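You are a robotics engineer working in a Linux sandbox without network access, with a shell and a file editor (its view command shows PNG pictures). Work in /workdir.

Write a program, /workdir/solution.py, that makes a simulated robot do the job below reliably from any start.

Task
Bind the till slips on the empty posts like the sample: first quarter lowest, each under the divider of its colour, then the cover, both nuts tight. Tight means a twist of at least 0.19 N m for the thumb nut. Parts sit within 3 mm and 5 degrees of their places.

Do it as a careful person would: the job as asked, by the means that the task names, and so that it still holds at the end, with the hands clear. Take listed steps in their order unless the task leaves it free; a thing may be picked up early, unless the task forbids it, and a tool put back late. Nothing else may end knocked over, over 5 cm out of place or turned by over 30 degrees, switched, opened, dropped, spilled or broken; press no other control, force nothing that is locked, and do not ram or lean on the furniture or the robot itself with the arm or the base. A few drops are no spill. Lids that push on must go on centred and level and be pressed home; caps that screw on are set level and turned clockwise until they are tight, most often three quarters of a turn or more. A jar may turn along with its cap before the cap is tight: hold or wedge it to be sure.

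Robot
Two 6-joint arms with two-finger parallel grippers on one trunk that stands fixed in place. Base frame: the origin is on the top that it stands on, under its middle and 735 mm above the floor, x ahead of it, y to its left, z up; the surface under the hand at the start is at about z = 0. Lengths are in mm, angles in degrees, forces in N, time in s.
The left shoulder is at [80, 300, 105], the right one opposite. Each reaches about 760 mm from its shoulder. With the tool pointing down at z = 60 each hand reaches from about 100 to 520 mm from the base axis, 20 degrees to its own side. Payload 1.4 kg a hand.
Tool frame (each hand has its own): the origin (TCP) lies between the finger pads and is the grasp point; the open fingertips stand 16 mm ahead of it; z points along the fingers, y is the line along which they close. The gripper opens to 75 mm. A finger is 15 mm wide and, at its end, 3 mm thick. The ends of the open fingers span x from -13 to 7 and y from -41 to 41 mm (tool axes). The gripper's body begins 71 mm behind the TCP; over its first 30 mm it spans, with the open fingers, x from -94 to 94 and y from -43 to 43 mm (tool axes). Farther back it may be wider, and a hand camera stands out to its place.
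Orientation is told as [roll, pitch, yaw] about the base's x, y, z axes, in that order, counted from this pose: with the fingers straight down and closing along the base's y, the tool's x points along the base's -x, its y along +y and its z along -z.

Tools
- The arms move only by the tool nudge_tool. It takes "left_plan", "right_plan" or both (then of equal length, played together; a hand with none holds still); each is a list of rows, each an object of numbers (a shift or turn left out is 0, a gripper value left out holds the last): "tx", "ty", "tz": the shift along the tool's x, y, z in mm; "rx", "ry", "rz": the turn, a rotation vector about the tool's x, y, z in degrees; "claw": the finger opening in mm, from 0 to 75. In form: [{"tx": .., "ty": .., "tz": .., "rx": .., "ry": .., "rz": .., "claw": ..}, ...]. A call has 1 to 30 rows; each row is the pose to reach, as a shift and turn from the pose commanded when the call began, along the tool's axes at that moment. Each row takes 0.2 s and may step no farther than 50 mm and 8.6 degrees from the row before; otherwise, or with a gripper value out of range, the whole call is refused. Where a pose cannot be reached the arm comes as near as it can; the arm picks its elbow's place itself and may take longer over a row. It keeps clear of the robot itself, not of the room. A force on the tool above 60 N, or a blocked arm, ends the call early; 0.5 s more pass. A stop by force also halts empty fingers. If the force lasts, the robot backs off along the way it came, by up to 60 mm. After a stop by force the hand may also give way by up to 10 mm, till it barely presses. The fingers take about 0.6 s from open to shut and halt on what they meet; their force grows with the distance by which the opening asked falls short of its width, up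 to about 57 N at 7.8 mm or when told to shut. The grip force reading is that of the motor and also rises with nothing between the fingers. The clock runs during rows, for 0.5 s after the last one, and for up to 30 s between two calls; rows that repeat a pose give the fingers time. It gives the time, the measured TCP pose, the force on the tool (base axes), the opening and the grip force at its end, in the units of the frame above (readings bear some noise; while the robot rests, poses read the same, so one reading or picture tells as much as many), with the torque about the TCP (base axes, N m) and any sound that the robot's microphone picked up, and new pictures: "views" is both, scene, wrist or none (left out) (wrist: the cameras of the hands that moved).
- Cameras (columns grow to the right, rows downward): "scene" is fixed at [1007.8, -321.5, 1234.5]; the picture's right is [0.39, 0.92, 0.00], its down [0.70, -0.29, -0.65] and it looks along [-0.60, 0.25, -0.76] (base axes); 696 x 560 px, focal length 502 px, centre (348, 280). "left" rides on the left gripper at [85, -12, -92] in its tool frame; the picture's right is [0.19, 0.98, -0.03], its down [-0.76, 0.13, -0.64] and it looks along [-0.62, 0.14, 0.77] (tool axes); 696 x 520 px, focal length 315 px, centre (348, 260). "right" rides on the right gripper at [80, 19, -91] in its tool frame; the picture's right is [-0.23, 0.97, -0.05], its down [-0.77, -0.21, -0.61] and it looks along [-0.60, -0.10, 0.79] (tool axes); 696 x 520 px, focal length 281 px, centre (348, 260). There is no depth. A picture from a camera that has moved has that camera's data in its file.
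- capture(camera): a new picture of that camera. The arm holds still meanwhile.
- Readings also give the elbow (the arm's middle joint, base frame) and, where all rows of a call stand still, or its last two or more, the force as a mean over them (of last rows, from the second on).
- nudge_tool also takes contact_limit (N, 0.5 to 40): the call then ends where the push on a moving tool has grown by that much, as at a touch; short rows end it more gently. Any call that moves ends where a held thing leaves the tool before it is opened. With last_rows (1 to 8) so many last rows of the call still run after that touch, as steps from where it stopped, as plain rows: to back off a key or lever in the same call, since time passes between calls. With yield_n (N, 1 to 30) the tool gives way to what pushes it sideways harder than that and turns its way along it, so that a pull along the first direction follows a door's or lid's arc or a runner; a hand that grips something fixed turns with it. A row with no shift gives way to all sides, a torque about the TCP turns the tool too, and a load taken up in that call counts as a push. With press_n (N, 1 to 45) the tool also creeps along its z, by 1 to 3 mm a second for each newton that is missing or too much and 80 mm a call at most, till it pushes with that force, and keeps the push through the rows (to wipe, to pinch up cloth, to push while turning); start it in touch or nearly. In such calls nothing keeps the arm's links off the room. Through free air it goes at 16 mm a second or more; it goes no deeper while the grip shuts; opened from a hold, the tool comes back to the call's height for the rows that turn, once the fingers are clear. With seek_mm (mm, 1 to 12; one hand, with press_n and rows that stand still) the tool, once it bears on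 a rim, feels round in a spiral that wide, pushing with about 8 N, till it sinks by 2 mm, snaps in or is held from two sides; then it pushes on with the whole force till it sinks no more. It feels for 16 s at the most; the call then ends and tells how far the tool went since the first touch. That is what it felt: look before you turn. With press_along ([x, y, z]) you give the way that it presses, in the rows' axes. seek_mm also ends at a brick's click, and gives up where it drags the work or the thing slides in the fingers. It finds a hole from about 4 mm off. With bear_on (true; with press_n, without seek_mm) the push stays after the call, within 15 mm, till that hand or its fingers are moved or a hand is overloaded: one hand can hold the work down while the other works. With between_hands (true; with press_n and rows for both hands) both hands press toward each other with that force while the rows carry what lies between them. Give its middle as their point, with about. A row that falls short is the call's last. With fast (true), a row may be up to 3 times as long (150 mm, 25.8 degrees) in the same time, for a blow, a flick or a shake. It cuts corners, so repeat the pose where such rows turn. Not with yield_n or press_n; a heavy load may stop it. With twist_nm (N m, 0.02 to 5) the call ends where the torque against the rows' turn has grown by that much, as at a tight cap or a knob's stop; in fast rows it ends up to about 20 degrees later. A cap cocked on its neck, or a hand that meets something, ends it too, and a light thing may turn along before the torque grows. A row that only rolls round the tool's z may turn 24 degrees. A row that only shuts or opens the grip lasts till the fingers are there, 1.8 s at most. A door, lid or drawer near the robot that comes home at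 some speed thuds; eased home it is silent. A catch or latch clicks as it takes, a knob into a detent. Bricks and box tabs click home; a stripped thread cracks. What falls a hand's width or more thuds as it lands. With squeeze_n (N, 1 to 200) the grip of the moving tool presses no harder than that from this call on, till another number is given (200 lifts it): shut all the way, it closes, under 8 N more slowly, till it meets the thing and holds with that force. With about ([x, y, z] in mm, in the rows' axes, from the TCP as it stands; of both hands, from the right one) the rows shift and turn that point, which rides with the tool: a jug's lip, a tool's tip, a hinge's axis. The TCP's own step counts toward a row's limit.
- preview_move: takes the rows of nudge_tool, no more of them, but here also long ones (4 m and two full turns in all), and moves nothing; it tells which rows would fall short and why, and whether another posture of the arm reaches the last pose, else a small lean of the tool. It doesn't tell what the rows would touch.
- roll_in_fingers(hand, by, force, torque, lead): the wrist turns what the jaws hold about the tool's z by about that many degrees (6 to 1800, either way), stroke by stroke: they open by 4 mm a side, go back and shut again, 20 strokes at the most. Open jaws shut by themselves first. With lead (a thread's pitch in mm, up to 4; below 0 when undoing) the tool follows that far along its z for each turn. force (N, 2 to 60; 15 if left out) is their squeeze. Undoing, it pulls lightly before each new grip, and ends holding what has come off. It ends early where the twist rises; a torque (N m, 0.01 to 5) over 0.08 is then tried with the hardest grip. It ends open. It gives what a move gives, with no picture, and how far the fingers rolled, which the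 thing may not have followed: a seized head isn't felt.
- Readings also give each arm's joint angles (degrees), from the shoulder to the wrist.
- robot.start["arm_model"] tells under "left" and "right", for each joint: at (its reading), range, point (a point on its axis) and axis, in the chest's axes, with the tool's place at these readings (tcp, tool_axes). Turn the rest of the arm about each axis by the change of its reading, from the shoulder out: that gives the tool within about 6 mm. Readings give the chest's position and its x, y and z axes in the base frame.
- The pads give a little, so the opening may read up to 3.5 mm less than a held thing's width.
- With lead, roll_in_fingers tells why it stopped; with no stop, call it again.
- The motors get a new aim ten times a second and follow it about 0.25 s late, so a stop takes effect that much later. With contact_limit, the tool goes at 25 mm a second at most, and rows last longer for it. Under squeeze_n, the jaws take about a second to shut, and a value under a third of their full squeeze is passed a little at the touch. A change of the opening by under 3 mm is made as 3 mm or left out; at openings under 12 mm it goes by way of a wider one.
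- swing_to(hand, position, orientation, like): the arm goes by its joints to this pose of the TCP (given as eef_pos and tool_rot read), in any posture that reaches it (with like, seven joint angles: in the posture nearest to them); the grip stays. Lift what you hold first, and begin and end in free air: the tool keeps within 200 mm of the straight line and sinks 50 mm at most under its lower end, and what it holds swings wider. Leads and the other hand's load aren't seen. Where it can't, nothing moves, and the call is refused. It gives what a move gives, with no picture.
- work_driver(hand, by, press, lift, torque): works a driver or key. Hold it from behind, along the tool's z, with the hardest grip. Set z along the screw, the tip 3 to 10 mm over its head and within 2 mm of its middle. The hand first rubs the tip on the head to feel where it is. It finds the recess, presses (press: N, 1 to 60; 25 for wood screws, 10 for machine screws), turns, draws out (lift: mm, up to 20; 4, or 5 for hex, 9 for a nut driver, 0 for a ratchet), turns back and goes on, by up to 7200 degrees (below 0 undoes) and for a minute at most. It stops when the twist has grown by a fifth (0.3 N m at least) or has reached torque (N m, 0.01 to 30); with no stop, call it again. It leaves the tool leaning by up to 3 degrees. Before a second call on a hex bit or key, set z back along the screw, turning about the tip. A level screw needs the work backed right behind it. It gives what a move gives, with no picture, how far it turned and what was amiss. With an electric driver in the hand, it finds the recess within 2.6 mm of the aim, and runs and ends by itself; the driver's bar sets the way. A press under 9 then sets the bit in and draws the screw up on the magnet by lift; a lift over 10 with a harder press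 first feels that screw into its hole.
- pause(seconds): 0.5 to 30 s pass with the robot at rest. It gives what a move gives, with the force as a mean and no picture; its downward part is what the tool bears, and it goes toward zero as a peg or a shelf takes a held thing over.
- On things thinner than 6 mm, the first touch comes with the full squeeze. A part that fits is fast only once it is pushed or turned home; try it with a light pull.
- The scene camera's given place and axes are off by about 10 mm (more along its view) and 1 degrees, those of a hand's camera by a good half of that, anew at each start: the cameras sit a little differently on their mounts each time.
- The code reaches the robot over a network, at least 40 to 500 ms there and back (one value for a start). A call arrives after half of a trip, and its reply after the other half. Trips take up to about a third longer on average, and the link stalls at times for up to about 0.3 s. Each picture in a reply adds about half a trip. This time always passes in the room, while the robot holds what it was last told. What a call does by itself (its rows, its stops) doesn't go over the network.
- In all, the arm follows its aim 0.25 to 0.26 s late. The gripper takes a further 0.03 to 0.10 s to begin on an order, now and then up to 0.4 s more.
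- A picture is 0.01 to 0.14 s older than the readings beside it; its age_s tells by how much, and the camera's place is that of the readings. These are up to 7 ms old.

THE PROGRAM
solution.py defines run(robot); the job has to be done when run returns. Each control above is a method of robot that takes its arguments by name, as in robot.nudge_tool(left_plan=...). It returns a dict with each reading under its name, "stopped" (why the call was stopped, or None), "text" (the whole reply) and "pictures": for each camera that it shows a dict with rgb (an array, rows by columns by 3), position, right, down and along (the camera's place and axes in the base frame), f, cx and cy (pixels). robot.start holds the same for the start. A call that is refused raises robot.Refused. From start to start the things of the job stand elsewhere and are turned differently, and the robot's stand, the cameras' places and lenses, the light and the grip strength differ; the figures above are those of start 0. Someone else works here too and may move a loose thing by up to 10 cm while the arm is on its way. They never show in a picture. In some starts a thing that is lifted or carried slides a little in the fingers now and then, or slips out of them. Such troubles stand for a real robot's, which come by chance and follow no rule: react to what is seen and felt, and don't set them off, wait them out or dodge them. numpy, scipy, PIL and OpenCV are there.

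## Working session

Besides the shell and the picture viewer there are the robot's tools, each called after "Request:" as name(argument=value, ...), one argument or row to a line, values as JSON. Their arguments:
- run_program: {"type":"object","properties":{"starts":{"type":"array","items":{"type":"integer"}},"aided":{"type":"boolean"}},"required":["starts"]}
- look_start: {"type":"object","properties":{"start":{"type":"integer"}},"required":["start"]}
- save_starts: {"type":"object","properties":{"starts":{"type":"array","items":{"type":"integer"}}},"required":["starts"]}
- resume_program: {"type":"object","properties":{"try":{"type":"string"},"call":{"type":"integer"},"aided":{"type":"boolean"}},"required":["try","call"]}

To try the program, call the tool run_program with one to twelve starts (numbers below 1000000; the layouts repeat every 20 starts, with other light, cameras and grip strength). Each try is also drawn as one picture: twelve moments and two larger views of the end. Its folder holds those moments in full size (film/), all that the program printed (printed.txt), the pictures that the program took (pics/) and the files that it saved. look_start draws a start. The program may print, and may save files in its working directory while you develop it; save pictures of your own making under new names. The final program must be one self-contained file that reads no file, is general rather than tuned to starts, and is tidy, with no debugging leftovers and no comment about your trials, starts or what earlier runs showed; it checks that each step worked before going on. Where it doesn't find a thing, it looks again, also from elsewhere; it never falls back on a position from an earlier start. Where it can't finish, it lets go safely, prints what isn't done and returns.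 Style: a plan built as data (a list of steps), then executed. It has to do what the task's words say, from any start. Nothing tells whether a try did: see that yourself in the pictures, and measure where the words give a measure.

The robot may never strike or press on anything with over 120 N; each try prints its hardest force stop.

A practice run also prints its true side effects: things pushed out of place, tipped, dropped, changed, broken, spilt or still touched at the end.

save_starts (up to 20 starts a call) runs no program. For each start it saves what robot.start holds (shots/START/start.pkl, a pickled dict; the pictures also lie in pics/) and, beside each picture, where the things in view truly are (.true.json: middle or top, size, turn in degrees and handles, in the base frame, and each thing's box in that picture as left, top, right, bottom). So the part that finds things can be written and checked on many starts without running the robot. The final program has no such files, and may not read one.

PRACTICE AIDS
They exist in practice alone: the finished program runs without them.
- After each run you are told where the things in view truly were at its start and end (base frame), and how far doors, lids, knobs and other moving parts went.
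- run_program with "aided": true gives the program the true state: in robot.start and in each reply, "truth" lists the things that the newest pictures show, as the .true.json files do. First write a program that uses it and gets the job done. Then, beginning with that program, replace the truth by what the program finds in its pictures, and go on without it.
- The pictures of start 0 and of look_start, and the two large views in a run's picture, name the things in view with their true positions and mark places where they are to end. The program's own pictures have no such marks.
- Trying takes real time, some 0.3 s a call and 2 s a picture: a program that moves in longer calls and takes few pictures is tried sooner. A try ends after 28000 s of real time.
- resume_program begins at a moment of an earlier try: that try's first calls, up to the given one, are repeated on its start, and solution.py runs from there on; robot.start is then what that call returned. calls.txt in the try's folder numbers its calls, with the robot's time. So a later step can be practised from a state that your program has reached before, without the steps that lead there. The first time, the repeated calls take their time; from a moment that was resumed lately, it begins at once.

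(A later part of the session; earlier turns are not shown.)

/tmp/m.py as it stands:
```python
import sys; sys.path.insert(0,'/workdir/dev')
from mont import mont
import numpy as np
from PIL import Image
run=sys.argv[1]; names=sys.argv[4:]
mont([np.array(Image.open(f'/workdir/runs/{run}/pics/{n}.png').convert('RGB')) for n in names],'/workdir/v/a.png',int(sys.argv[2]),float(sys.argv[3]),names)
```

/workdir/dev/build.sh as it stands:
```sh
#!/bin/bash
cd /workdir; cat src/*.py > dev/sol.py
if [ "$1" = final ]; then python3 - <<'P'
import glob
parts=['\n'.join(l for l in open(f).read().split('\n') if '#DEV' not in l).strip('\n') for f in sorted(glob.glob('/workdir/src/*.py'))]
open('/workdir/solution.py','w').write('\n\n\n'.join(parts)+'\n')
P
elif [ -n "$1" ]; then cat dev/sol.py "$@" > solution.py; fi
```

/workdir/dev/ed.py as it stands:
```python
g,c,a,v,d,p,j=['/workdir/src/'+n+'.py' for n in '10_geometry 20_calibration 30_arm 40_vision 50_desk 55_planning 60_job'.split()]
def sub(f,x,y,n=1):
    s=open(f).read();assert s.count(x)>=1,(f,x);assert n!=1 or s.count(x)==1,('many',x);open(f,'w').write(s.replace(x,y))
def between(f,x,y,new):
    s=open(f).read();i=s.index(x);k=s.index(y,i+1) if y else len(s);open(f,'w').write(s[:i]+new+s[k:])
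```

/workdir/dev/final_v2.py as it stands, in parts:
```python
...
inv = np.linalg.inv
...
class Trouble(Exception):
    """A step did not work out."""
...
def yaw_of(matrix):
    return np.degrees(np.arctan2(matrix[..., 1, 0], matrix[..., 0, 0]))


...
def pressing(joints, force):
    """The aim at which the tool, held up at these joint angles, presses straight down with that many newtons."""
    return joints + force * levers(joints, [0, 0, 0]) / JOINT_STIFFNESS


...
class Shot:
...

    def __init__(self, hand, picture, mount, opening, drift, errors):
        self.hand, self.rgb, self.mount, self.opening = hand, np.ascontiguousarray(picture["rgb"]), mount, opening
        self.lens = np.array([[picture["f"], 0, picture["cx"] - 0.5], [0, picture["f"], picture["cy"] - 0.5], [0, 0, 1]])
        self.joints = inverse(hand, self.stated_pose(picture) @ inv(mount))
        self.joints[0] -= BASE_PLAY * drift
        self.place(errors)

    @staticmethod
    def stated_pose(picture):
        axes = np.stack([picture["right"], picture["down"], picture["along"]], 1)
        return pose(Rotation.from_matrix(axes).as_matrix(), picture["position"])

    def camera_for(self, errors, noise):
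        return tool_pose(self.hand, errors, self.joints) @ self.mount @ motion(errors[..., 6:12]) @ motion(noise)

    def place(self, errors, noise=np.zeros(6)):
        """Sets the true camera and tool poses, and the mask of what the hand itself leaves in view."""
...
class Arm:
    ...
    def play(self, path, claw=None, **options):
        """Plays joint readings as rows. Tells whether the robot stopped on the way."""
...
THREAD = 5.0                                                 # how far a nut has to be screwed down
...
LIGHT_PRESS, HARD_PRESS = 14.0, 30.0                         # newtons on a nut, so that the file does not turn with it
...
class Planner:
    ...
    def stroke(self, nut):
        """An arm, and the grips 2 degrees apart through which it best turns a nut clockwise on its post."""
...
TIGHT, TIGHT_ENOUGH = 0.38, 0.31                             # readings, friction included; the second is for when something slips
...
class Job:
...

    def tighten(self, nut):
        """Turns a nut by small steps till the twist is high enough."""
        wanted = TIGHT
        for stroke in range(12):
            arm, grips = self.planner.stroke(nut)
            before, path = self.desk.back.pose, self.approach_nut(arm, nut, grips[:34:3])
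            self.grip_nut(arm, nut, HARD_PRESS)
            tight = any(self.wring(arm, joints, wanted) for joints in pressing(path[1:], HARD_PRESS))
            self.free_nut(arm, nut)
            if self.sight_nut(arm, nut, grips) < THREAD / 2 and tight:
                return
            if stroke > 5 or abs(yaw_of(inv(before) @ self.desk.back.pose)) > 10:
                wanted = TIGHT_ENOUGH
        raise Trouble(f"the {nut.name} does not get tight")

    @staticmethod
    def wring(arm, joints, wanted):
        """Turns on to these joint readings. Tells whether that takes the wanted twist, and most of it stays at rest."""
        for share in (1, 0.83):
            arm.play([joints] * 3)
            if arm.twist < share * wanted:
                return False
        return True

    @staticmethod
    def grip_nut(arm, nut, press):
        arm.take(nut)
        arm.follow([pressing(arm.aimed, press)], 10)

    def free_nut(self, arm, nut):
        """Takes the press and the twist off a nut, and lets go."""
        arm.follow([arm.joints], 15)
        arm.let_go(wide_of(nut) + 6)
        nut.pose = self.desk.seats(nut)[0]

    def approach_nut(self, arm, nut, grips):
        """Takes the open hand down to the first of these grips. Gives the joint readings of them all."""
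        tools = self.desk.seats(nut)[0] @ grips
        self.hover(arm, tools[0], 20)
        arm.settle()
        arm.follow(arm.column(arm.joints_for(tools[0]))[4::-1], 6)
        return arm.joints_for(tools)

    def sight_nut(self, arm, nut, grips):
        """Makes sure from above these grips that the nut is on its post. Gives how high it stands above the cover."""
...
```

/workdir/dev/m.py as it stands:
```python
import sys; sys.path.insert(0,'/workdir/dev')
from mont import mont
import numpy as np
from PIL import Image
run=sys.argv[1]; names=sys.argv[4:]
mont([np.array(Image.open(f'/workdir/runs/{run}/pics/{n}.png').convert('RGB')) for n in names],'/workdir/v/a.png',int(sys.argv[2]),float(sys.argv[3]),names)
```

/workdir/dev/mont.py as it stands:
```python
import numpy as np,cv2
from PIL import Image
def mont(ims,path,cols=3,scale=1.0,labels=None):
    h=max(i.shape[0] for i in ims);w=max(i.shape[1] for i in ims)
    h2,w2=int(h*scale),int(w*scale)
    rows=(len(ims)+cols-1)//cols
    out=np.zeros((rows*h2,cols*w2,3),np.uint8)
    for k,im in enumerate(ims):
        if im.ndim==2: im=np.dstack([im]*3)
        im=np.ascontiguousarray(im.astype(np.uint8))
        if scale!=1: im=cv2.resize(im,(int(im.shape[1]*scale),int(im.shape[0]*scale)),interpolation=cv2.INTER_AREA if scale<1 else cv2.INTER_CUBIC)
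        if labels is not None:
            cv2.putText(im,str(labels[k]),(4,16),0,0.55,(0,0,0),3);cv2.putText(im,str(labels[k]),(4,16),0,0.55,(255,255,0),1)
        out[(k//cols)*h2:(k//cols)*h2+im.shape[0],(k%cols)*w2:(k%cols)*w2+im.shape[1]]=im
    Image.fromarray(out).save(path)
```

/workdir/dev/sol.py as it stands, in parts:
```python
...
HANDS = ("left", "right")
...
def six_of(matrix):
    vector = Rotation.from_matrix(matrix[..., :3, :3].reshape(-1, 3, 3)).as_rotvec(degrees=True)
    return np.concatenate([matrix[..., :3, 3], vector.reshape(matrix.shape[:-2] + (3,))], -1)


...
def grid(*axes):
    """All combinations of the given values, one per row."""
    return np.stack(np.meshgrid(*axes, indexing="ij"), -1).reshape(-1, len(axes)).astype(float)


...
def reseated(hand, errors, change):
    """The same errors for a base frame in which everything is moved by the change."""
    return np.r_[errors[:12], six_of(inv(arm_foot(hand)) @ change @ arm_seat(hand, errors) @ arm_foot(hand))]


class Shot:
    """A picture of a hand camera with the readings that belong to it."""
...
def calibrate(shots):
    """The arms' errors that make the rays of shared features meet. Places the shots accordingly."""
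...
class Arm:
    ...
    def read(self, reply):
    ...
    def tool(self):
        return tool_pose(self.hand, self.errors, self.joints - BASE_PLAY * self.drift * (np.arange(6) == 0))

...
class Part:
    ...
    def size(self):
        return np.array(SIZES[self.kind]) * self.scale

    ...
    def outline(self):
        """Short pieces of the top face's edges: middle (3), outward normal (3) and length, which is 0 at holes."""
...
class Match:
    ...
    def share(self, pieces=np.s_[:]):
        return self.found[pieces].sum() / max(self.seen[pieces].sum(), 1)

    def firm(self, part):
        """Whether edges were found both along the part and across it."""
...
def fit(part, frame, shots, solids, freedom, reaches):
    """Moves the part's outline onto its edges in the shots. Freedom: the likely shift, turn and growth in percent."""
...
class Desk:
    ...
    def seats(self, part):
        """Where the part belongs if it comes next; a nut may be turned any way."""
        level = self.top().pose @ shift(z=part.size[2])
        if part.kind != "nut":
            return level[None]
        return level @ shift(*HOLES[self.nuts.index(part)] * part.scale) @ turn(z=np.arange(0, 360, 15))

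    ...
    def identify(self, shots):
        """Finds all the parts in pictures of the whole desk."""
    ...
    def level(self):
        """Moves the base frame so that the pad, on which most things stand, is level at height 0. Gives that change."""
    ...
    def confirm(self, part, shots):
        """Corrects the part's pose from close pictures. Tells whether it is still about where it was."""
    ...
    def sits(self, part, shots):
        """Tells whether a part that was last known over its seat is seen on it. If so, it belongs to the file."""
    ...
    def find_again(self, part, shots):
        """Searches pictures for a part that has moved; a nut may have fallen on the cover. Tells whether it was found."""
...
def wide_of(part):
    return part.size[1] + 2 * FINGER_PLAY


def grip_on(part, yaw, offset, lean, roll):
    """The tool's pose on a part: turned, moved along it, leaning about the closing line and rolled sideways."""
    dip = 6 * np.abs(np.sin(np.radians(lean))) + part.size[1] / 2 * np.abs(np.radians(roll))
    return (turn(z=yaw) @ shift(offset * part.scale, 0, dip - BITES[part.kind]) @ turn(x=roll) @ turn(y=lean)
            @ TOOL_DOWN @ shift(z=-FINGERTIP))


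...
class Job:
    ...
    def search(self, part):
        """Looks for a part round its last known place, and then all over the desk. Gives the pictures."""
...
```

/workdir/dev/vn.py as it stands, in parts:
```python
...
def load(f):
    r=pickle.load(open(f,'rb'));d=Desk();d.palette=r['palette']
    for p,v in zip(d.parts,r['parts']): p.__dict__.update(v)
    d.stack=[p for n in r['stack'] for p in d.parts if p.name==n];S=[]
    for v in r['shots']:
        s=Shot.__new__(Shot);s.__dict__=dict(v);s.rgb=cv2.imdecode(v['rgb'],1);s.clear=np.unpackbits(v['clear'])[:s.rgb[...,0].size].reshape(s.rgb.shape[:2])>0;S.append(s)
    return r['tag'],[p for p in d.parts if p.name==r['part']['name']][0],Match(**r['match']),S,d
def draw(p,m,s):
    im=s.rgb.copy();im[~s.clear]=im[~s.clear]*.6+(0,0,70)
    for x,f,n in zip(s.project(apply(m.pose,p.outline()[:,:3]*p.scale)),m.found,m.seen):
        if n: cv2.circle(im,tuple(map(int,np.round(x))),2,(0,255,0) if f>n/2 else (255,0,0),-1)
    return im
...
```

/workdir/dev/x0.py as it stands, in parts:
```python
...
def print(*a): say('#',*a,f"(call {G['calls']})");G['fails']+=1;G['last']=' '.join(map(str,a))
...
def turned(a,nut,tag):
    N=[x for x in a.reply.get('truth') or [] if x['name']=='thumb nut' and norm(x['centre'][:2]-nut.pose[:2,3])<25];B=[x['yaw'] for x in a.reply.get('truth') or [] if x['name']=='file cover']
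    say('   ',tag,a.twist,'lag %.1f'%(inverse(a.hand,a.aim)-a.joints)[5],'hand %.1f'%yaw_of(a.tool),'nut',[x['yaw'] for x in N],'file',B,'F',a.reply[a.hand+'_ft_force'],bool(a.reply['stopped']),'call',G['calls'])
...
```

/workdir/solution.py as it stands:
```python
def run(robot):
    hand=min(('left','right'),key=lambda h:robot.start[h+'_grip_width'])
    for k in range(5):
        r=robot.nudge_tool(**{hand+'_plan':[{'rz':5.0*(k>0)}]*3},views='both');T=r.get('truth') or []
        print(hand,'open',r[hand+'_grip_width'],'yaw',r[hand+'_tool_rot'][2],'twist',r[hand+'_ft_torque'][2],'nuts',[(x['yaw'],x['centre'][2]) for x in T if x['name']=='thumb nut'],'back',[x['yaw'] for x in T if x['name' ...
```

Request:
resume_program(
  try="043_start623471",
  call=924,
  aided=true,
)

```text
start 623471: the program ran to its end; ended at 1827 s after 5 calls; force stops 0; side effects: slips nut1 is still touched; picture: runs/045_start623471/film.png
truly, at the start (base frame, mm): file back middle [405.0, -69.0, 32.0], turned -43.0 degrees; yellow slip bundle middle [499.0, 114.0, 5.0], turned 177.0 degrees; yellow divider middle [257.0, -304.0, 10.0], turned -178.0 degrees; green slip bundle middle [530.0, 317.0, 5.0], turned -161.0 degrees; green divider middle [527.0, -243.0, 11.0], turned 68.0 degrees; blue slip bundle middle [480.0, -232.0, 5.0], turned -5.0 degrees; blue divider middle [259.0, -199.0, 11.0], turned -58.0 degrees; pink slip bundle middle [514.0, 198.0, 5.0], turned 2.0 degrees; pink divider middle [299.0, -389.0, 11.0], turned -170.0 degrees; file cover middle [469.0, -317.0, 10.0], turned -8.0 degrees; thumb nut middle [468.0, 22.0, 7.0], turned -24.0 degrees; thumb nut middle [404.0, 23.0, 7.0], turned 111.0 degrees; finished slip file middle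 [397.0, 215.0, 34.0], turned 80.0 degrees; sample sign middle [323.0, 229.0, 49.0], turned 83.0 degrees; wooden rest middle [303.0, -305.0, 5.0], turned 87.0 degrees; wooden rest middle [463.0, -364.0, 5.0], turned 83.0 degrees
truly, at the end (base frame, mm): file back middle [404.0, -70.0, 32.0], turned -38.0 degrees; yellow slip bundle middle [405.0, -70.0, 10.0], turned -38.0 degrees; yellow divider middle [409.0, -74.0, 16.0], turned -39.0 degrees; green slip bundle middle [404.0, -71.0, 22.0], turned -38.0 degrees; green divider middle [409.0, -74.0, 27.0], turned -38.0 degrees; blue slip bundle middle [404.0, -70.0, 33.0], turned -38.0 degrees; blue divider middle [409.0, -74.0, 38.0], turned -39.0 degrees; pink slip bundle middle [404.0, -71.0, 44.0], turned -38.0 degrees; pink divider middle [409.0, -74.0, 50.0], turned -39.0 degrees; file cover middle [404.0, -71.0, 53.0], turned -39.0 degrees; thumb nut middle [444.0, -80.0, 60.0], turned -175.0 degrees; thumb nut middle [385.0, -33.0, 60.0], turned -71.0 degrees; black desk pad middle [417.0, -55.0, -2.0], turned 83.0 degrees; wooden rest middle [303.0, -304.0, 5.0], turned 87.0 degrees; wooden rest middle [463.0, -364.0, 5.0], turned 83.0 degrees; finished slip file middle [397.0, 215.0, 34.0], turned 80.0 degrees
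right open 19.8 yaw 75.8 twist 0.23 nuts [(-171.0, 60.0), (-71.0, 60.0)] back [-38.0]
right open 19.8 yaw 71.2 twist 0.3 nuts [(-174.0, 60.0), (-71.0, 60.0)] back [-38.0]
right open 19.9 yaw 66.1 twist 0.32 nuts [(-175.0, 60.0), (-71.0, 60.0)] back [-38.0]
right open 19.8 yaw 60.0 twist 0.17 nuts [(-175.0, 60.0), (-71.0, 60.0)] back [-38.0]
right open 19.8 yaw 55.3 twist 0.14 nuts [(-175.0, 60.0), (-71.0, 60.0)] back [-38.0]
```

```bash
cd /workdir; cp dev/final_v2.py solution.py; md5sum solution.py
```

```text
35dad09aecb14b8b60fa6fc86b70e439  solution.py
```

```bash
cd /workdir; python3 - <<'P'
import glob,re
for f in sorted(glob.glob('runs/*/log.txt')):
    s=open(f).read()
    if not re.search(r'wring .* nut \[-?\d',s): continue
    for blk in s.split('## ')[1:]:
        if not blk.startswith('tighten'): continue
        R=re.findall(r'wring (\S+) lag (\S+) hand (\S+) nut \[(\S+)\] file \[(\S+)\]',blk)
        if not R: continue
        end=float(R[-1][3])-float(R[-1][4])
        print(f[5:-8],len(R),' '.join(f"{(float(r[3])-float(r[4])-end+180)%360-180:.0f}:{r[0][1:]}" for r in R[-20:]))
P
```

```text
026_start109 15 36:.18 32:.19 28:.32 24:.13 21:.24 17:.24 14:.32 10:.49 10:.29 6:.38 6:.25 3:.5 3:.31 0:.41 0:.32
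026_start109 11 28:.2 25:.35 21:.34 17:.31 14:.32 10:.32 7:.34 4:.41 4:.31 0:.38 0:.37
026_start111 58 62:.25 59:.15 55:.3 51:.24 47:.12 44:.33 40:.26 37:.34 33:.22 29:.22 27:.26 24:.3 20:.24 16:.24 12:.21 8:.25 5:.16 1:.17 0:.91 0:.67
026_start111 49 55:.21 51:.25 47:.41 47:.17 44:.23 40:.31 36:.26 32:.31 28:.29 26:.23 22:.35 19:.28 15:.28 11:.42 11:.19 8:.34 4:.42 3:.18 0:.52 0:.4
028_start108 111 0:.28 0:.18 0:.36 0:.37 0:.14 0:.34 0:.43 0:.41 0:.4 0:.37 0:.38 0:.29 1:.22 1:.15 0:.13 0:.32 0:.54 0:.48 0:.67 0:.64
028_start108 111 1:.23 0:.34 0:.41 0:.37 0:.36 0:.29 0:.19 0:.11 0:.2 0:.34 0:.43 0:.45 0:.48 -1:.4 0:.46 0:.48 0:.46 0:.47 0:.72 0:.63
028_start110 177 5:.35 4:.43 4:.39 4:.46 3:.48 3:.49 3:.49 2:.44 2:.4 3:.39 2:.36 2:.29 2:.3 2:.32 2:.27 2:.44 1:.51 1:.46 1:.53 0:.52
028_start110 114 6:.27 5:.33 5:.48 5:.53 4:.48 4:.49 4:.49 3:.46 3:.44 3:.4 2:.34 2:.32 2:.34 2:.23 2:.21 2:.45 1:.52 1:.43 1:.54 0:.5
028_start112 79 5:.14 5:.12 5:.11 5:.24 5:.25 4:.34 5:.33 5:.25 5:.22 4:.38 4:.39 4:.4 3:.39 3:.31 2:.41 2:.47 1:.54 1:.43 0:.58 0:.52
028_start112 53 7:.43 6:.52 6:.42 5:.55 5:.04 5:.12 5:.22 4:.3 4:.37 3:.33 3:.28 3:.23 3:.32 2:.31 2:.31 2:.34 2:.55 1:.43 0:.61 0:.5
028_start113 219 3:.44 3:.09 3:.1 3:.15 3:.12 3:.14 3:.38 3:.36 3:.37 2:.4 2:.36 2:.34 2:.27 1:.28 1:.22 1:.21 1:.31 0:.45 -1:.48 0:.45
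028_start113 164 7:.15 7:.16 6:.32 7:.35 6:.31 6:.28 6:.32 5:.37 5:.44 5:.47 5:.45 4:.49 3:.45 3:.49 3:.5 2:.42 2:.53 1:.47 2:.44 0:.56
029_start115 45 74:.13 69:.09 63:.12 57:.09 52:.13 49:.11 43:.16 37:.14 37:.08 37:.19 36:.27 36:.21 31:.14 25:.13 19:.16 13:.19 8:.19 2:.16 0:.46 0:.44
029_start115 52 68:.17 68:.24 68:.18 66:.07 59:.1 53:.08 47:.1 42:.12 36:.19 31:.11 25:.06 19:.14 19:.08 19:.01 17:.15 11:.18 5:.15 0:.14 0:.45 0:.4
029_start116 23 102:.21 95:.17 90:.23 84:.2 78:.26 73:.23 67:.27 61:.3 57:.29 51:.25 45:.29 40:.33 34:.28 30:.29 23:.31 17:.34 12:.34 6:.37 0:.4 0:.35
029_start116 22 95:.16 90:.19 84:.18 78:.15 72:.22 66:.2 60:.19 55:.23 49:.17 45:.22 40:.26 34:.32 29:.32 23:.28 18:.33 11:.32 6:.42 6:.3 1:.41 0:.34
029_start117 32 44:.15 38:.16 33:.19 28:.15 22:.14 16:.17 11:.12 5:.17 0:.27 0:.33 0:.41 0:.25 0:.19 0:.08 0:.15 -1:.42 0:.3 0:.36 0:.43 0:.39
029_start117 42 37:.19 31:.21 25:.2 20:.16 15:.2 9:.24 4:.18 -1:.33 -1:.28 0:.18 0:.15 0:.05 0:.13 0:.34 0:.35 -1:.3 -1:.17 -1:.1 -1:.4 0:.38
030_start114 18 87:.15 81:.14 75:.11 69:.16 63:.14 57:.11 51:.12 45:.16 39:.09 33:.12 27:.08 22:.21 16:.17 10:.18 4:.18 0:.36 0:.75 0:.66
030_start114 42 98:.19 92:.14 86:.16 80:.23 75:.14 69:.18 63:.15 58:.15 52:.16 46:.19 40:.22 37:.17 30:.18 24:.27 19:.17 13:.17 8:.15 2:.14 0:.71 0:.6
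030_start118 34 98:.17 92:.19 87:.15 81:.2 75:.22 70:.2 63:.23 58:.25 54:.19 48:.23 42:.19 37:.24 31:.24 25:.25 19:.35 14:.27 8:.24 2:.29 0:.94 0:.85
030_start118 35 92:.19 86:.21 80:.27 75:.22 69:.23 63:.25 58:.24 54:.18 48:.21 42:.24 36:.29 30:.32 24:.3 18:.27 13:.3 7:.31 1:.38 0:.22 -1:.81 0:.78
030_start119 8 31:.16 26:.26 20:.26 15:.3 10:.31 5:.3 0:.41 0:.33
030_start119 13 32:.24 27:.23 21:.33 15:.3 10:.34 6:.33 6:.27 6:.2 6:.2 5:.45 4:.31 0:.39 0:.32
030_start120 38 100:.18 94:.18 88:.19 82:.16 78:.18 72:.2 66:.16 60:.21 55:.14 49:.14 43:.18 37:.2 33:.22 27:.19 21:.22 16:.16 10:.17 4:.2 1:.61 0:.56
030_start120 33 99:.16 93:.15 87:.16 81:.21 76:.2 70:.2 64:.16 58:.22 52:.23 48:.17 41:.18 37:.18 32:.2 26:.17 20:.22 15:.19 9:.31 3:.24 0:.58 0:.55
038_start63814 10 34:.22 28:.27 23:.32 18:.36 12:.4 12:.29 6:.42 6:.31 1:.46 0:.41
038_start63814 5 17:.26 12:.31 6:.33 1:.4 0:.32
038_start86056 4 -1:.09 0:.31 0:.42 0:.39
038_start86056 14 51:.08 49:.19 45:.15 40:.12 34:.19 29:.15 23:.13 17:.16 11:.13 5:.17 0:.26 0:.3 0:.44 0:.44
```

```bash
cd /workdir; python3 - <<'P'
import glob,re
import numpy as np
for f in sorted(glob.glob('runs/*/log.txt')):
    s=open(f).read()
    if re.search(r'wring .* nut \[-?\d',s) or int(f[5:8])<25: continue
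    for blk in s.split('## ')[1:]:
        if not blk.startswith('tighten'): continue
        out=[]
        for l in blk.split('\n'):
            m=re.search(r'wring (\S+) lag',l)
            if m: out.append(f'{float(m[1])*100:.0f}')
            elif ' gap ' in l: out.append('|')
        print(f[5:-8].replace('_start',':'),' '.join(out[-34:]))
P
```

```text
025:101 | | | |
025:101 | | | |
025:104 | | | |
025:104 | | | | | |
042:108298 12 43 40 |
042:108298 11 11 6 9 5 8 11 8 10 12 12 | 11 12 12 34 53 52 |
042:411003 11 17 12 12 15 22 21 26 29 32 26 | 22 16 11 21 30 22 30 33 28 38 32 |
042:411003 14 18 21 26 26 28 28 21 12 31 42 33 |
042:63814 22 21 32 33 41 33 |
042:63814 33 35 37 39 35 |
042:86056 8 9 17 19 17 12 15 11 16 12 16 | 12 16 39 37 |
042:86056 20 18 18 13 16 15 15 19 15 16 16 | 18 43 37 |
```

```bash
cd /workdir/dev; cat > e7.py <<'E'
from ed import *
s=open(j).read();i=s.index('    def tighten');k=s.index('    @staticmethod\n    def grip_nut')
open(j,'w').write(s[:i]+'''    def tighten(self, nut):
        """Turns a nut till the twist is high. Less will do if the file turns along or three more strokes do not get there."""
        twists = []
        for _ in range(14):
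            arm, grips = self.planner.stroke(nut)
            before, path = self.desk.back.pose, self.approach_nut(arm, nut, grips[:34:3])
            self.grip_nut(arm, nut, HARD_PRESS)
            twists.append(self.wring(arm, pressing(path[1:], HARD_PRESS)))
            self.free_nut(arm, nut)
            seated = self.sight_nut(arm, nut, grips) < THREAD / 2
            spun = abs(yaw_of(inv(before) @ self.desk.back.pose)) > 10
            if seated and (twists[-1] >= TIGHT or max(twists if spun else twists[:-3], default=0) >= TIGHT_ENOUGH):
                return
        raise Trouble(f"the {nut.name} is not tight yet")

    @staticmethod
    def wring(arm, path):
        """Turns on by small steps till the nut is tight. Gives the highest twist of which most stayed at rest."""
        highest = 0.0
        for joints in path:
            arm.play([joints] * 3)
            turned(arm, arm.load, "wring")   #DEV
            twist = arm.twist
            if twist >= TIGHT_ENOUGH:
                arm.play([joints] * 3)
                twist = min(twist, arm.twist / 0.83)
            highest = max(highest, twist)
            if highest >= TIGHT:
                break
        return highest

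'''+s[k:])
sub(j,'''>= TIGHT_ENOUGH):
                return
''','''>= TIGHT_ENOUGH):
                print(f"the {nut.name} is tight at {max(twists):.2f} N m")
                return
''')
E
python3 e7.py; cd ..; dev/build.sh final; python3 -B -c "import solution"; diff dev/final_v2.py solution.py; cp solution.py dev/final_v3.py; rm -rf dev/src_v3; cp -r src dev/src_v3; md5sum solution.py
```

```text
1572,1574c1572,1574
<         """Turns a nut by small steps till the twist is high enough."""
<         wanted = TIGHT
<         for stroke in range(12):
---
>         """Turns a nut till the twist is high. Less will do if the file turns along or three more strokes do not get there."""
>         twists = []
>         for _ in range(14):
1578c1578
<             tight = any(self.wring(arm, joints, wanted) for joints in pressing(path[1:], HARD_PRESS))
---
>             twists.append(self.wring(arm, pressing(path[1:], HARD_PRESS)))
1580c1580,1583
<             if self.sight_nut(arm, nut, grips) < THREAD / 2 and tight:
---
>             seated = self.sight_nut(arm, nut, grips) < THREAD / 2
>             spun = abs(yaw_of(inv(before) @ self.desk.back.pose)) > 10
>             if seated and (twists[-1] >= TIGHT or max(twists if spun else twists[:-3], default=0) >= TIGHT_ENOUGH):
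>                 print(f"the {nut.name} is tight at {max(twists):.2f} N m")
1582,1584c1585
<             if stroke > 5 or abs(yaw_of(inv(before) @ self.desk.back.pose)) > 10:
<                 wanted = TIGHT_ENOUGH
<         raise Trouble(f"the {nut.name} does not get tight")
---
>         raise Trouble(f"the {nut.name} is not tight yet")
1587,1589c1588,1591
<     def wring(arm, joints, wanted):
<         """Turns on to these joint readings. Tells whether that takes the wanted twist, and most of it stays at rest."""
<         for share in (1, 0.83):
---
>     def wring(arm, path):
>         """Turns on by small steps till the nut is tight. Gives the highest twist of which most stayed at rest."""
>         highest = 0.0
>         for joints in path:
1591,1593c1593,1600
<             if arm.twist < share * wanted:
<                 return False
<         return True
---
>             twist = arm.twist
>             if twist >= TIGHT_ENOUGH:
>                 arm.play([joints] * 3)
>                 twist = min(twist, arm.twist / 0.83)
>             highest = max(highest, twist)
>             if highest >= TIGHT:
>                 break
>         return highest
5dea56ebf52861d4e8215fcbe354a161  solution.py
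```

Request:
run_program(
  starts=[634592,645713,656834,667955,679076,680197,691318,702439,713548,724671,735783,746900],
)

```text
start 634592: the program ran to its end; ended at 1290 s after 562 calls; force stops 0; side effects: none; picture: runs/046_start634592/film.png
truly, at the start (base frame, mm): file back middle [371.0, 239.0, 35.0], turned 92.0 degrees; yellow slip bundle middle [464.0, 618.0, 6.0], turned -51.0 degrees; yellow divider middle [487.0, 3.0, 12.0], turned -5.0 degrees; green slip bundle middle [491.0, 101.0, 6.0], turned -180.0 degrees; green divider middle [507.0, 164.0, 9.0], turned -140.0 degrees; blue slip bundle middle [502.0, 348.0, 6.0], turned -156.0 degrees; blue divider middle [323.0, 93.0, 12.0], turned -23.0 degrees; pink slip bundle middle [498.0, 485.0, 6.0], turned -175.0 degrees; pink divider middle [261.0, 12.0, 13.0], turned 134.0 degrees; file cover middle [327.0, -87.0, 10.0], turned -133.0 degrees; thumb nut middle [383.0, 366.0, 8.0], turned 102.0 degrees; thumb nut middle [432.0, 193.0, 8.0], turned -58.0 degrees; black desk pad middle [411.0, 253.0, -1.0], turned 88.0 degrees; finished slip file middle [367.0, 508.0, 37.0], turned 85.0 degrees; sample sign middle [294.0, 515.0, 56.0], turned 88.0 degrees; wooden rest middle [485.0, -35.0, 6.0], turned 88.0 degrees
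truly, at the end (base frame, mm): file back middle [372.0, 239.0, 35.0], turned 89.0 degrees; yellow slip bundle middle [371.0, 239.0, 12.0], turned 89.0 degrees; green slip bundle middle [372.0, 240.0, 24.0], turned 89.0 degrees; green divider middle [372.0, 245.0, 29.0], turned 89.0 degrees; blue slip bundle middle [372.0, 238.0, 35.0], turned 89.0 degrees; pink slip bundle middle [372.0, 238.0, 48.0], turned 89.0 degrees; pink divider middle [372.0, 245.0, 54.0], turned 89.0 degrees; file cover middle [372.0, 239.0, 57.0], turned 89.0 degrees; thumb nut middle [353.0, 199.0, 65.0], turned 76.0 degrees; thumb nut middle [354.0, 280.0, 65.0], turned 61.0 degrees; sample sign middle [294.0, 516.0, 56.0], turned 88.0 degrees; finished slip file middle [367.0, 508.0, 37.0], turned 85.0 degrees; black desk pad middle [412.0, 254.0, -1.0], turned 88.0 degrees
bind the yellow bundle: the yellow bundle is not between the fingers
the first nut is tight at 0.49 N m
the second nut is tight at 0.51 N m
done: the slips are bound and both nuts are tight

start 645713: the simulator could not run this start; take another

start 656834: the simulator could not run this start; take another

start 667955: the simulator could not run this start; take another

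start 679076: the simulator could not run this start; take another

start 680197: the simulator could not run this start; take another

start 691318: the simulator could not run this start; take another

start 702439: the simulator could not run this start; take another

start 713548: the simulator could not run this start; take another

start 724671: the simulator could not run this start; take another

start 735783: the simulator could not run this start; take another

start 746900: the program ran to its end; ended at 1074 s after 510 calls; force stops 0; side effects: none; picture: runs/046_start746900/film.png
truly, at the start (base frame, mm): file back middle [389.0, 240.0, 37.0], turned 66.0 degrees; yellow slip bundle middle [533.0, 350.0, 8.0], turned -16.0 degrees; yellow divider middle [211.0, -45.0, 11.0], turned 21.0 degrees; green slip bundle middle [502.0, 574.0, 8.0], turned 136.0 degrees; green divider middle [441.0, -28.0, 18.0], turned 64.0 degrees; blue slip bundle middle [489.0, 463.0, 8.0], turned 162.0 degrees; blue divider middle [239.0, 67.0, 13.0], turned -9.0 degrees; pink slip bundle middle [470.0, 111.0, 8.0], turned -83.0 degrees; pink divider middle [278.0, -128.0, 13.0], turned -156.0 degrees; file cover middle [451.0, -53.0, 15.0], turned -172.0 degrees; thumb nut middle [572.0, 263.0, 6.0], turned 41.0 degrees; thumb nut middle [543.0, 234.0, 10.0], turned 136.0 degrees; black desk pad middle [389.0, 202.0, 2.0], turned 86.0 degrees; finished slip file middle [357.0, 464.0, 39.0], turned 83.0 degrees; sample sign middle [286.0, 474.0, 59.0], turned 86.0 degrees; wooden rest middle [448.0, -95.0, 8.0], turned 86.0 degrees
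truly, at the end (base frame, mm): file back middle [384.0, 241.0, 37.0], turned 66.0 degrees; yellow slip bundle middle [384.0, 242.0, 14.0], turned 66.0 degrees; yellow divider middle [388.0, 248.0, 20.0], turned 66.0 degrees; green slip bundle middle [384.0, 241.0, 26.0], turned 66.0 degrees; green divider middle [387.0, 247.0, 32.0], turned 66.0 degrees; blue slip bundle middle [384.0, 242.0, 37.0], turned 66.0 degrees; blue divider middle [387.0, 248.0, 43.0], turned 66.0 degrees; pink slip bundle middle [384.0, 241.0, 49.0], turned 66.0 degrees; pink divider middle [387.0, 246.0, 55.0], turned 66.0 degrees; file cover middle [384.0, 241.0, 58.0], turned 66.0 degrees; thumb nut middle [384.0, 285.0, 66.0], turned 145.0 degrees; thumb nut middle [352.0, 213.0, 66.0], turned -136.0 degrees; sample sign middle [286.0, 474.0, 59.0], turned 86.0 degrees; finished slip file middle [358.0, 464.0, 39.0], turned 83.0 degrees; black desk pad middle [389.0, 203.0, 2.0], turned 86.0 degrees
bind the cover: the fingers do not get down beside the cover
the first nut is tight at 0.45 N m
the second nut is tight at 0.41 N m
done: the slips are bound and both nuts are tight
```

```bash
cd /workdir; df -h /workdir /tmp | cat; free -m; du -sh runs; ls -d runs/046*; for d in runs/046*; do echo $d $(ls $d | tr '\n' ' ') $(ls $d/pics 2>/dev/null | wc -l); done; ps aux --sort=-%mem | head -5 | cut -c1-160
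```

```text
Filesystem      Size  Used Avail Use% Mounted on
/dev/vda        252G   13G   70G  15% /
/dev/vda        252G   13G   70G  15% /
               total        used        free      shared  buff/cache   available
Mem:            3984         386        3603          13         238        3598
Swap:              0           0           0
9.0G	runs
runs/046_start634592
runs/046_start645713
runs/046_start656834
runs/046_start667955
runs/046_start679076
runs/046_start680197
runs/046_start691318
runs/046_start702439
runs/046_start713548
runs/046_start724671
runs/046_start735783
runs/046_start746900
runs/046_start634592 calls.txt film film.png pics printed.txt solution.py 190
runs/046_start645713 pics printed.txt solution.py 174
runs/046_start656834 pics printed.txt solution.py 200
runs/046_start667955 pics printed.txt solution.py 196
runs/046_start679076 pics printed.txt solution.py 188
runs/046_start680197 pics printed.txt solution.py 184
runs/046_start691318 pics printed.txt solution.py 176
runs/046_start702439 pics printed.txt solution.py 172
runs/046_start713548 pics printed.txt solution.py 220
runs/046_start724671 pics printed.txt solution.py 192
runs/046_start735783 pics printed.txt solution.py 178
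runs/046_start746900 calls.txt film film.png pics printed.txt solution.py 188
USER       PID %CPU %MEM    VSZ   RSS TTY      STAT START   TIME COMMAND
root         1  0.3  0.3  66376 14228 ?        S<Ll Jan04   6:31 /process_api --firecracker-init --addr 0.0.0.0:2024 --max-ws-buffer-size 32768 --block-local-co
agent      450  0.0  0.1   6072  5100 ?        Ss   Jan04   0:00 bash /dev/fd/3
agent    13622  0.0  0.1   7112  4232 ?        R    18:39   0:00 ps aux --sort=-%mem
```

```bash
cd /workdir; for d in runs/046*; do f=$(ls -t $d/pics/*.png | head -1); g=$(ls -tr $d/pics/*.png | head -1); echo ${d:14} first $(date -r $g +%T) last $(basename $f) $(date -r $f +%T) printed $(date -r $d/printed.txt +%T) :: $(tail -n 6 $d/printed.txt | cut -c1-110 | tr '\n' '|'); done
```

```text
634592 first 00:00:00 last 000_left.png 00:00:00 printed 18:35:11 :: bind the yellow bundle: the yellow bundle is not between the fingers|the first nut is tight at 0.49 N m|the second nut is tight at 0.51 N m|done: the slips are bound and both nuts are tight|
645713 first 00:00:00 last 000_left.png 00:00:00 printed 18:27:34 :: the first nut is tight at 0.38 N m|
656834 first 00:00:00 last 000_left.png 00:00:00 printed 18:27:46 :: the first nut is tight at 0.55 N m|
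667955 first 00:00:00 last 000_left.png 00:00:00 printed 18:27:21 :: the first nut is tight at 0.38 N m|
679076 first 00:00:00 last 000_left.png 00:00:00 printed 18:29:47 :: the first nut is tight at 0.65 N m|
680197 first 00:00:00 last 000_left.png 00:00:00 printed 18:32:07 :: the first nut is tight at 0.44 N m|
691318 first 00:00:00 last 000_left.png 00:00:00 printed 18:23:57 :: the first nut is tight at 0.75 N m|
702439 first 00:00:00 last 000_left.png 00:00:00 printed 18:27:08 :: the first nut is tight at 0.39 N m|
713548 first 00:00:00 last 000_left.png 00:00:00 printed 18:33:50 :: bind the yellow divider: the yellow divider does not go on the posts|bind the yellow divider: the yellow divider does not go on the posts|bind the yellow divider: the yellow divider does not go on the posts|bind the yellow divider: the yellow divider does not go on the posts|bind the yellow divider: the yellow divider does not go on the posts|bind the yellow divider: the yellow divider does not go on the posts|
724671 first 00:00:00 last 000_left.png 00:00:00 printed 18:33:29 :: the first nut is tight at 0.47 N m|
735783 first 00:00:00 last 000_left.png 00:00:00 printed 18:26:34 :: the first nut is tight at 0.38 N m|
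746900 first 00:00:00 last 000_left.png 00:00:00 printed 18:32:50 :: bind the cover: the fingers do not get down beside the cover|the first nut is tight at 0.45 N m|the second nut is tight at 0.41 N m|done: the slips are bound and both nuts are tight|
```

```bash
cd /workdir; cat runs/046_start713548/printed.txt | uniq -c; L=$(ls runs/046_start713548/pics | grep png | sed 's/.png//' | sort -n | tail -n +24); echo $L; python3 dev/m.py 046_start713548 4 .46 $(echo $L | cut -d' ' -f1-20)
```

```text
      1 bind the yellow divider: the file is not where it seems to be
      6 bind the yellow divider: the yellow divider does not go on the posts
069_left 077_left 088_left 096_left 098_left 101_left 111_left 114_left 123_left 134_left 143_left 146_left 148_left 150_left 153_left 155_left 157_left 161_right 163_right 167_left 169_left 171_left 174_left 177_right 179_right 183_left 185_left 187_left 190_left 193_right 195_right 205_left 214_left 216_left 218_left 245_left 248_left 274_left 277_left 309_left 317_left 319_left 321_left 348_left 350_left 376_left 378_left 411_left 419_left 421_left 424_left 450_left 452_left 478_left 480_left 512_left 520_left 523_left 525_left 551_left 553_left 579_left 581_left 613_left 621_left 623_left 625_left 653_left 655_left 681_left 683_left 715_left 723_left 725_left 727_left 753_left 755_left 780_left 782_left 815_left 823_left 825_left 827_left 855_left 857_left 883_left 885_left
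```

View /workdir/v/a.png

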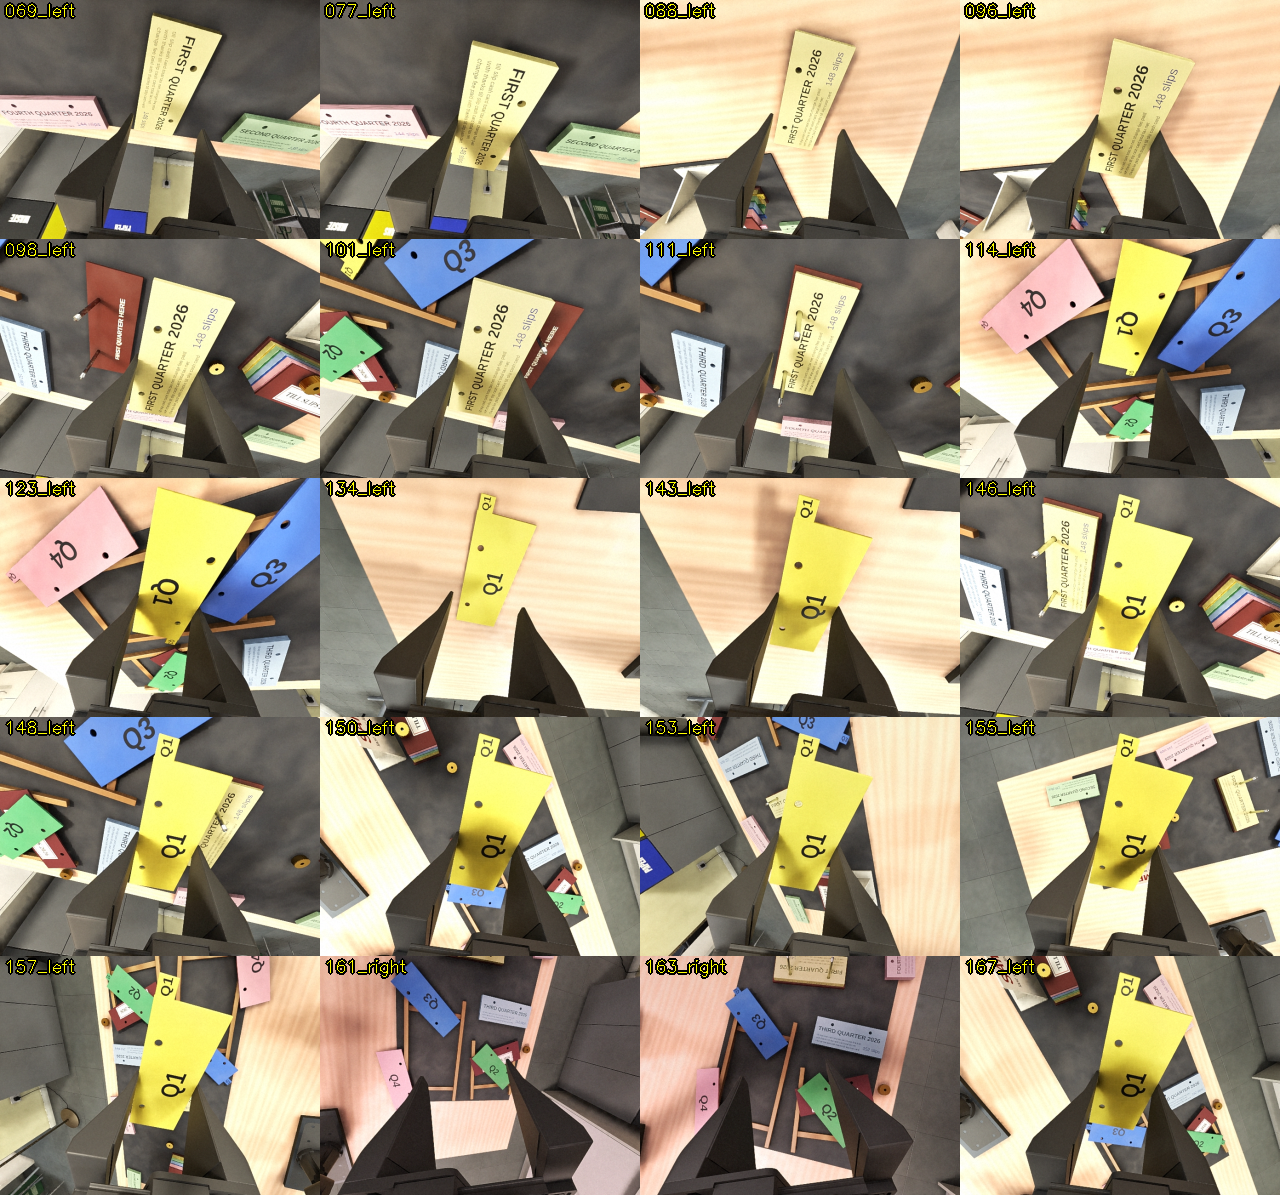

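```bash
cd /workdir; python3 dev/m.py 046_start713548 4 .46 183_left 187_left 195_right 205_left 214_left 216_left 218_left 245_left 248_left 309_left 883_left 885_left; cp v/a.png v/b.png; ls runs/046_start713548/pics | grep png | sed 's/.png//' | sort -n | head -23 | tr '\n' ' '; sed -n 70,176p src/20_calibration.py | grep -n -E 'def |"""'
```

```text
000_left 000_right 000_scene 014_left 016_left 019_left 021_left 024_left 026_left 029_left 032_left 034_left 037_left 041_right 043_right 046_right 048_right 051_right 053_right 056_right 059_right 061_right 064_right 3:    def shows(self, pixels, mask=None):
9:    def top_view(self, plane, corner, step, shape, mask=None):
10:        """The picture redrawn on a plane (rows along its x, columns along its y), and how well each cell is seen."""
23:def disc(radius):
27:def desk_features(shot, step=0.7):
28:    """SIFT features of the picture redrawn from above: places on the desk, descriptors and camera rays."""
42:def match_features(shots):
43:    """For every feature that two pictures share: the two pictures' numbers and the two rays."""
64:def ray_misses(cameras, rays):
65:    """For pairs of rays: by how many pixels they miss each other, and the height at which they meet."""
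75:def calibrate(shots):
76:    """The arms' errors that make the rays of shared features meet. Places the shots accordingly."""
```

View /workdir/v/b.png

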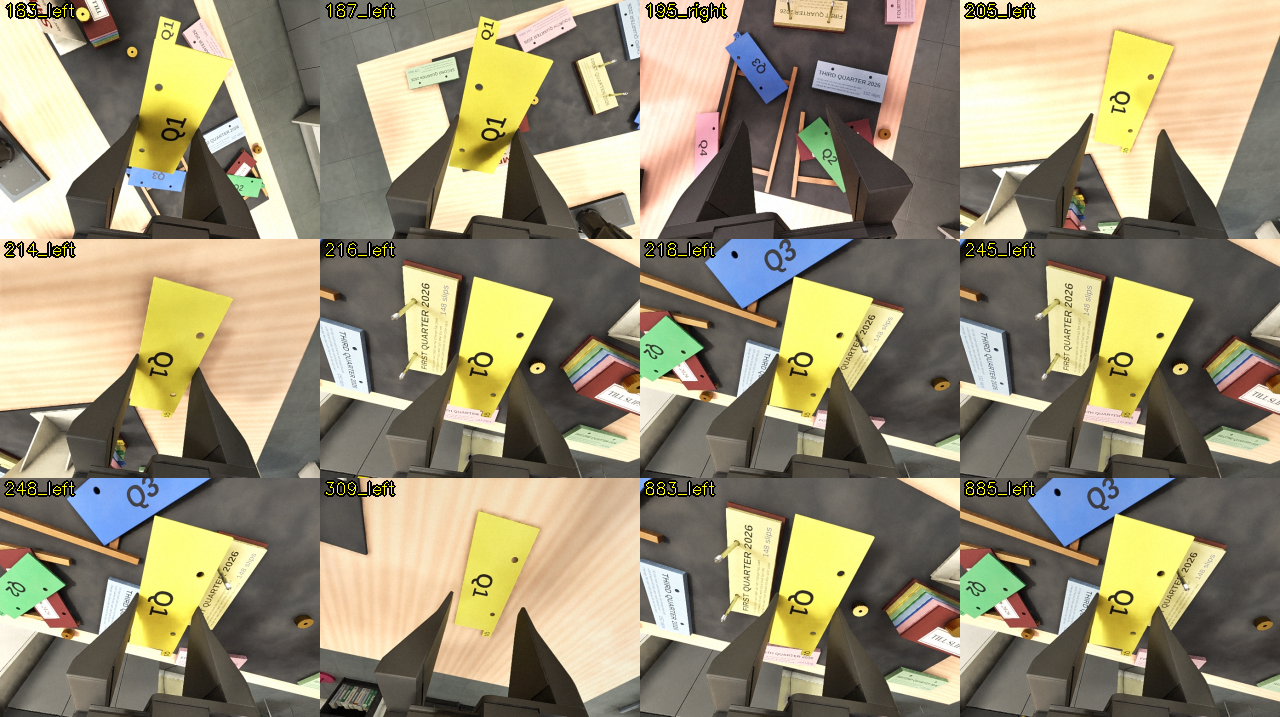

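Request:
save_starts(
  starts=[713548],
)

```text
shots/713548: start.pkl, pics/000_scene.true.json, pics/000_right.true.json, pics/000_left.true.json
```

```bash
cd /workdir; cd dev; cat > t37.py <<'E'
from vn import *
import json,os
R='/workdir/runs/046_start713548/pics/'
def pic(n): return dict(json.load(open(R+n+'.json')),rgb=cv2.imread(R+n+'.png')[...,::-1])
class Rb: start=pickle.load(open('/workdir/shots/713548/start.pkl','rb'))
job=Job(Rb);A=dict(zip(HANDS,job.arms))
def shot(n,op=75):
    a=A[n.split('_')[1]];s=Shot(a.hand,pic(n),a.mount,op,0,a.errors);s.neutral=job.desk.neutral.get(a.hand);return s
if not os.path.exists('s713.pkl'):
    S=[shot(n[:-4]) for n in sorted(os.listdir(R)) if n.endswith('png') and 0<int(n[:3])<66]
    e=calibrate(S);job.desk.identify(S);c=job.desk.level();pickle.dump((job.desk,{h:reseated(h,e[h],c) for h in HANDS}),open('s713.pkl','wb'))
d,e=pickle.load(open('s713.pkl','rb'));job.desk=d
for h in HANDS: A[h].errors=e[h]
N=[]
def note(tag,p,m,S,*a):
    if tag=='held': return
    sides=np.abs(p.outline()[:,4])>.7;N.append((p,m,S));nm=p.outline()[:,3:5]
    print(tag,p.name,six_of(inv(a[1] if len(a)>1 else p.pose)@m.pose),f"sh {m.share(sides):.2f} {m.share(~sides):.2f}",[(int(m.found[s].sum()),int(m.seen[s].sum())) for s in np.c_[nm,-nm].T>.9],m.firm(p))
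sol.note=note
def look(n,p=None,op=75):
    a=A[n.split('_')[1]];p=p if a.hand=='left' else None;s=shot(n,p.size[1]-1 if p else op);a.shot=lambda:s;a.load=p
    if p:
        if a.grip is None:
            ms=[fit(p,s.tool@inv(g),[s],[],(8,3,4,5,8,4,.01),(10,7,5,3,2,1.5,1)) for g in grip_on(p,*grid([0,180],[-16,0,16],[-7,0,7],[0]).T)]
            a.grip=inv(max(ms,key=lambda m:m.score).pose)@s.tool
        p.held=True;p.pose=s.tool@inv(a.grip)
    return job.look(a)
b,v=d.bundles[0],d.dividers[0]
d.confirm(d.back,[look(n,b) for n in('098_left','101_left')]);b.held=False;A['left'].grip=None;b.pose=d.seats(b)[0]
d.sits(b,[look('111_left',op=wide_of(b))])
d.confirm(b,[look(n,v) for n in('146_left','148_left')]);p,m,S=N[-1];mont([draw(p,m,s) for s in S],'/workdir/v/a.png',2,.9,[1,2])
d.find_again(b,[look(n,v) for n in'150_left 153_left 155_left 157_left 161_right 163_right'.split()]);print(yaw_of(d.back.pose))
E
./build.sh; time python3 t37.py
```

```text
confirm back [-0.2  0.9  0.6 -0.0  0.0 -0.3] sh 1.00 1.00 [(9, 9), (11, 11), (4, 4), (27, 27)] True
sits yellow bundle [-0.8 -0.2  0.5  0.0  0.0  0.0] sh 1.00 1.00 [(6, 6), (16, 16), (5, 5), (16, 16)] True
confirm yellow bundle [-0.4  0.3 -0.7  0.0  0.0 -0.1] sh 1.00 0.73 [(6, 10), (11, 11), (5, 5), (27, 27)] True
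found yellow bundle [  -0.1   -0.6    0.2    0.0    0.6 -179.8] sh 1.00 0.93 [(16, 18), (17, 17), (11, 11), (46, 46)] True
1.4654576443437632
real	0m32.495s
user	0m33.385s
sys	0m1.539s
```

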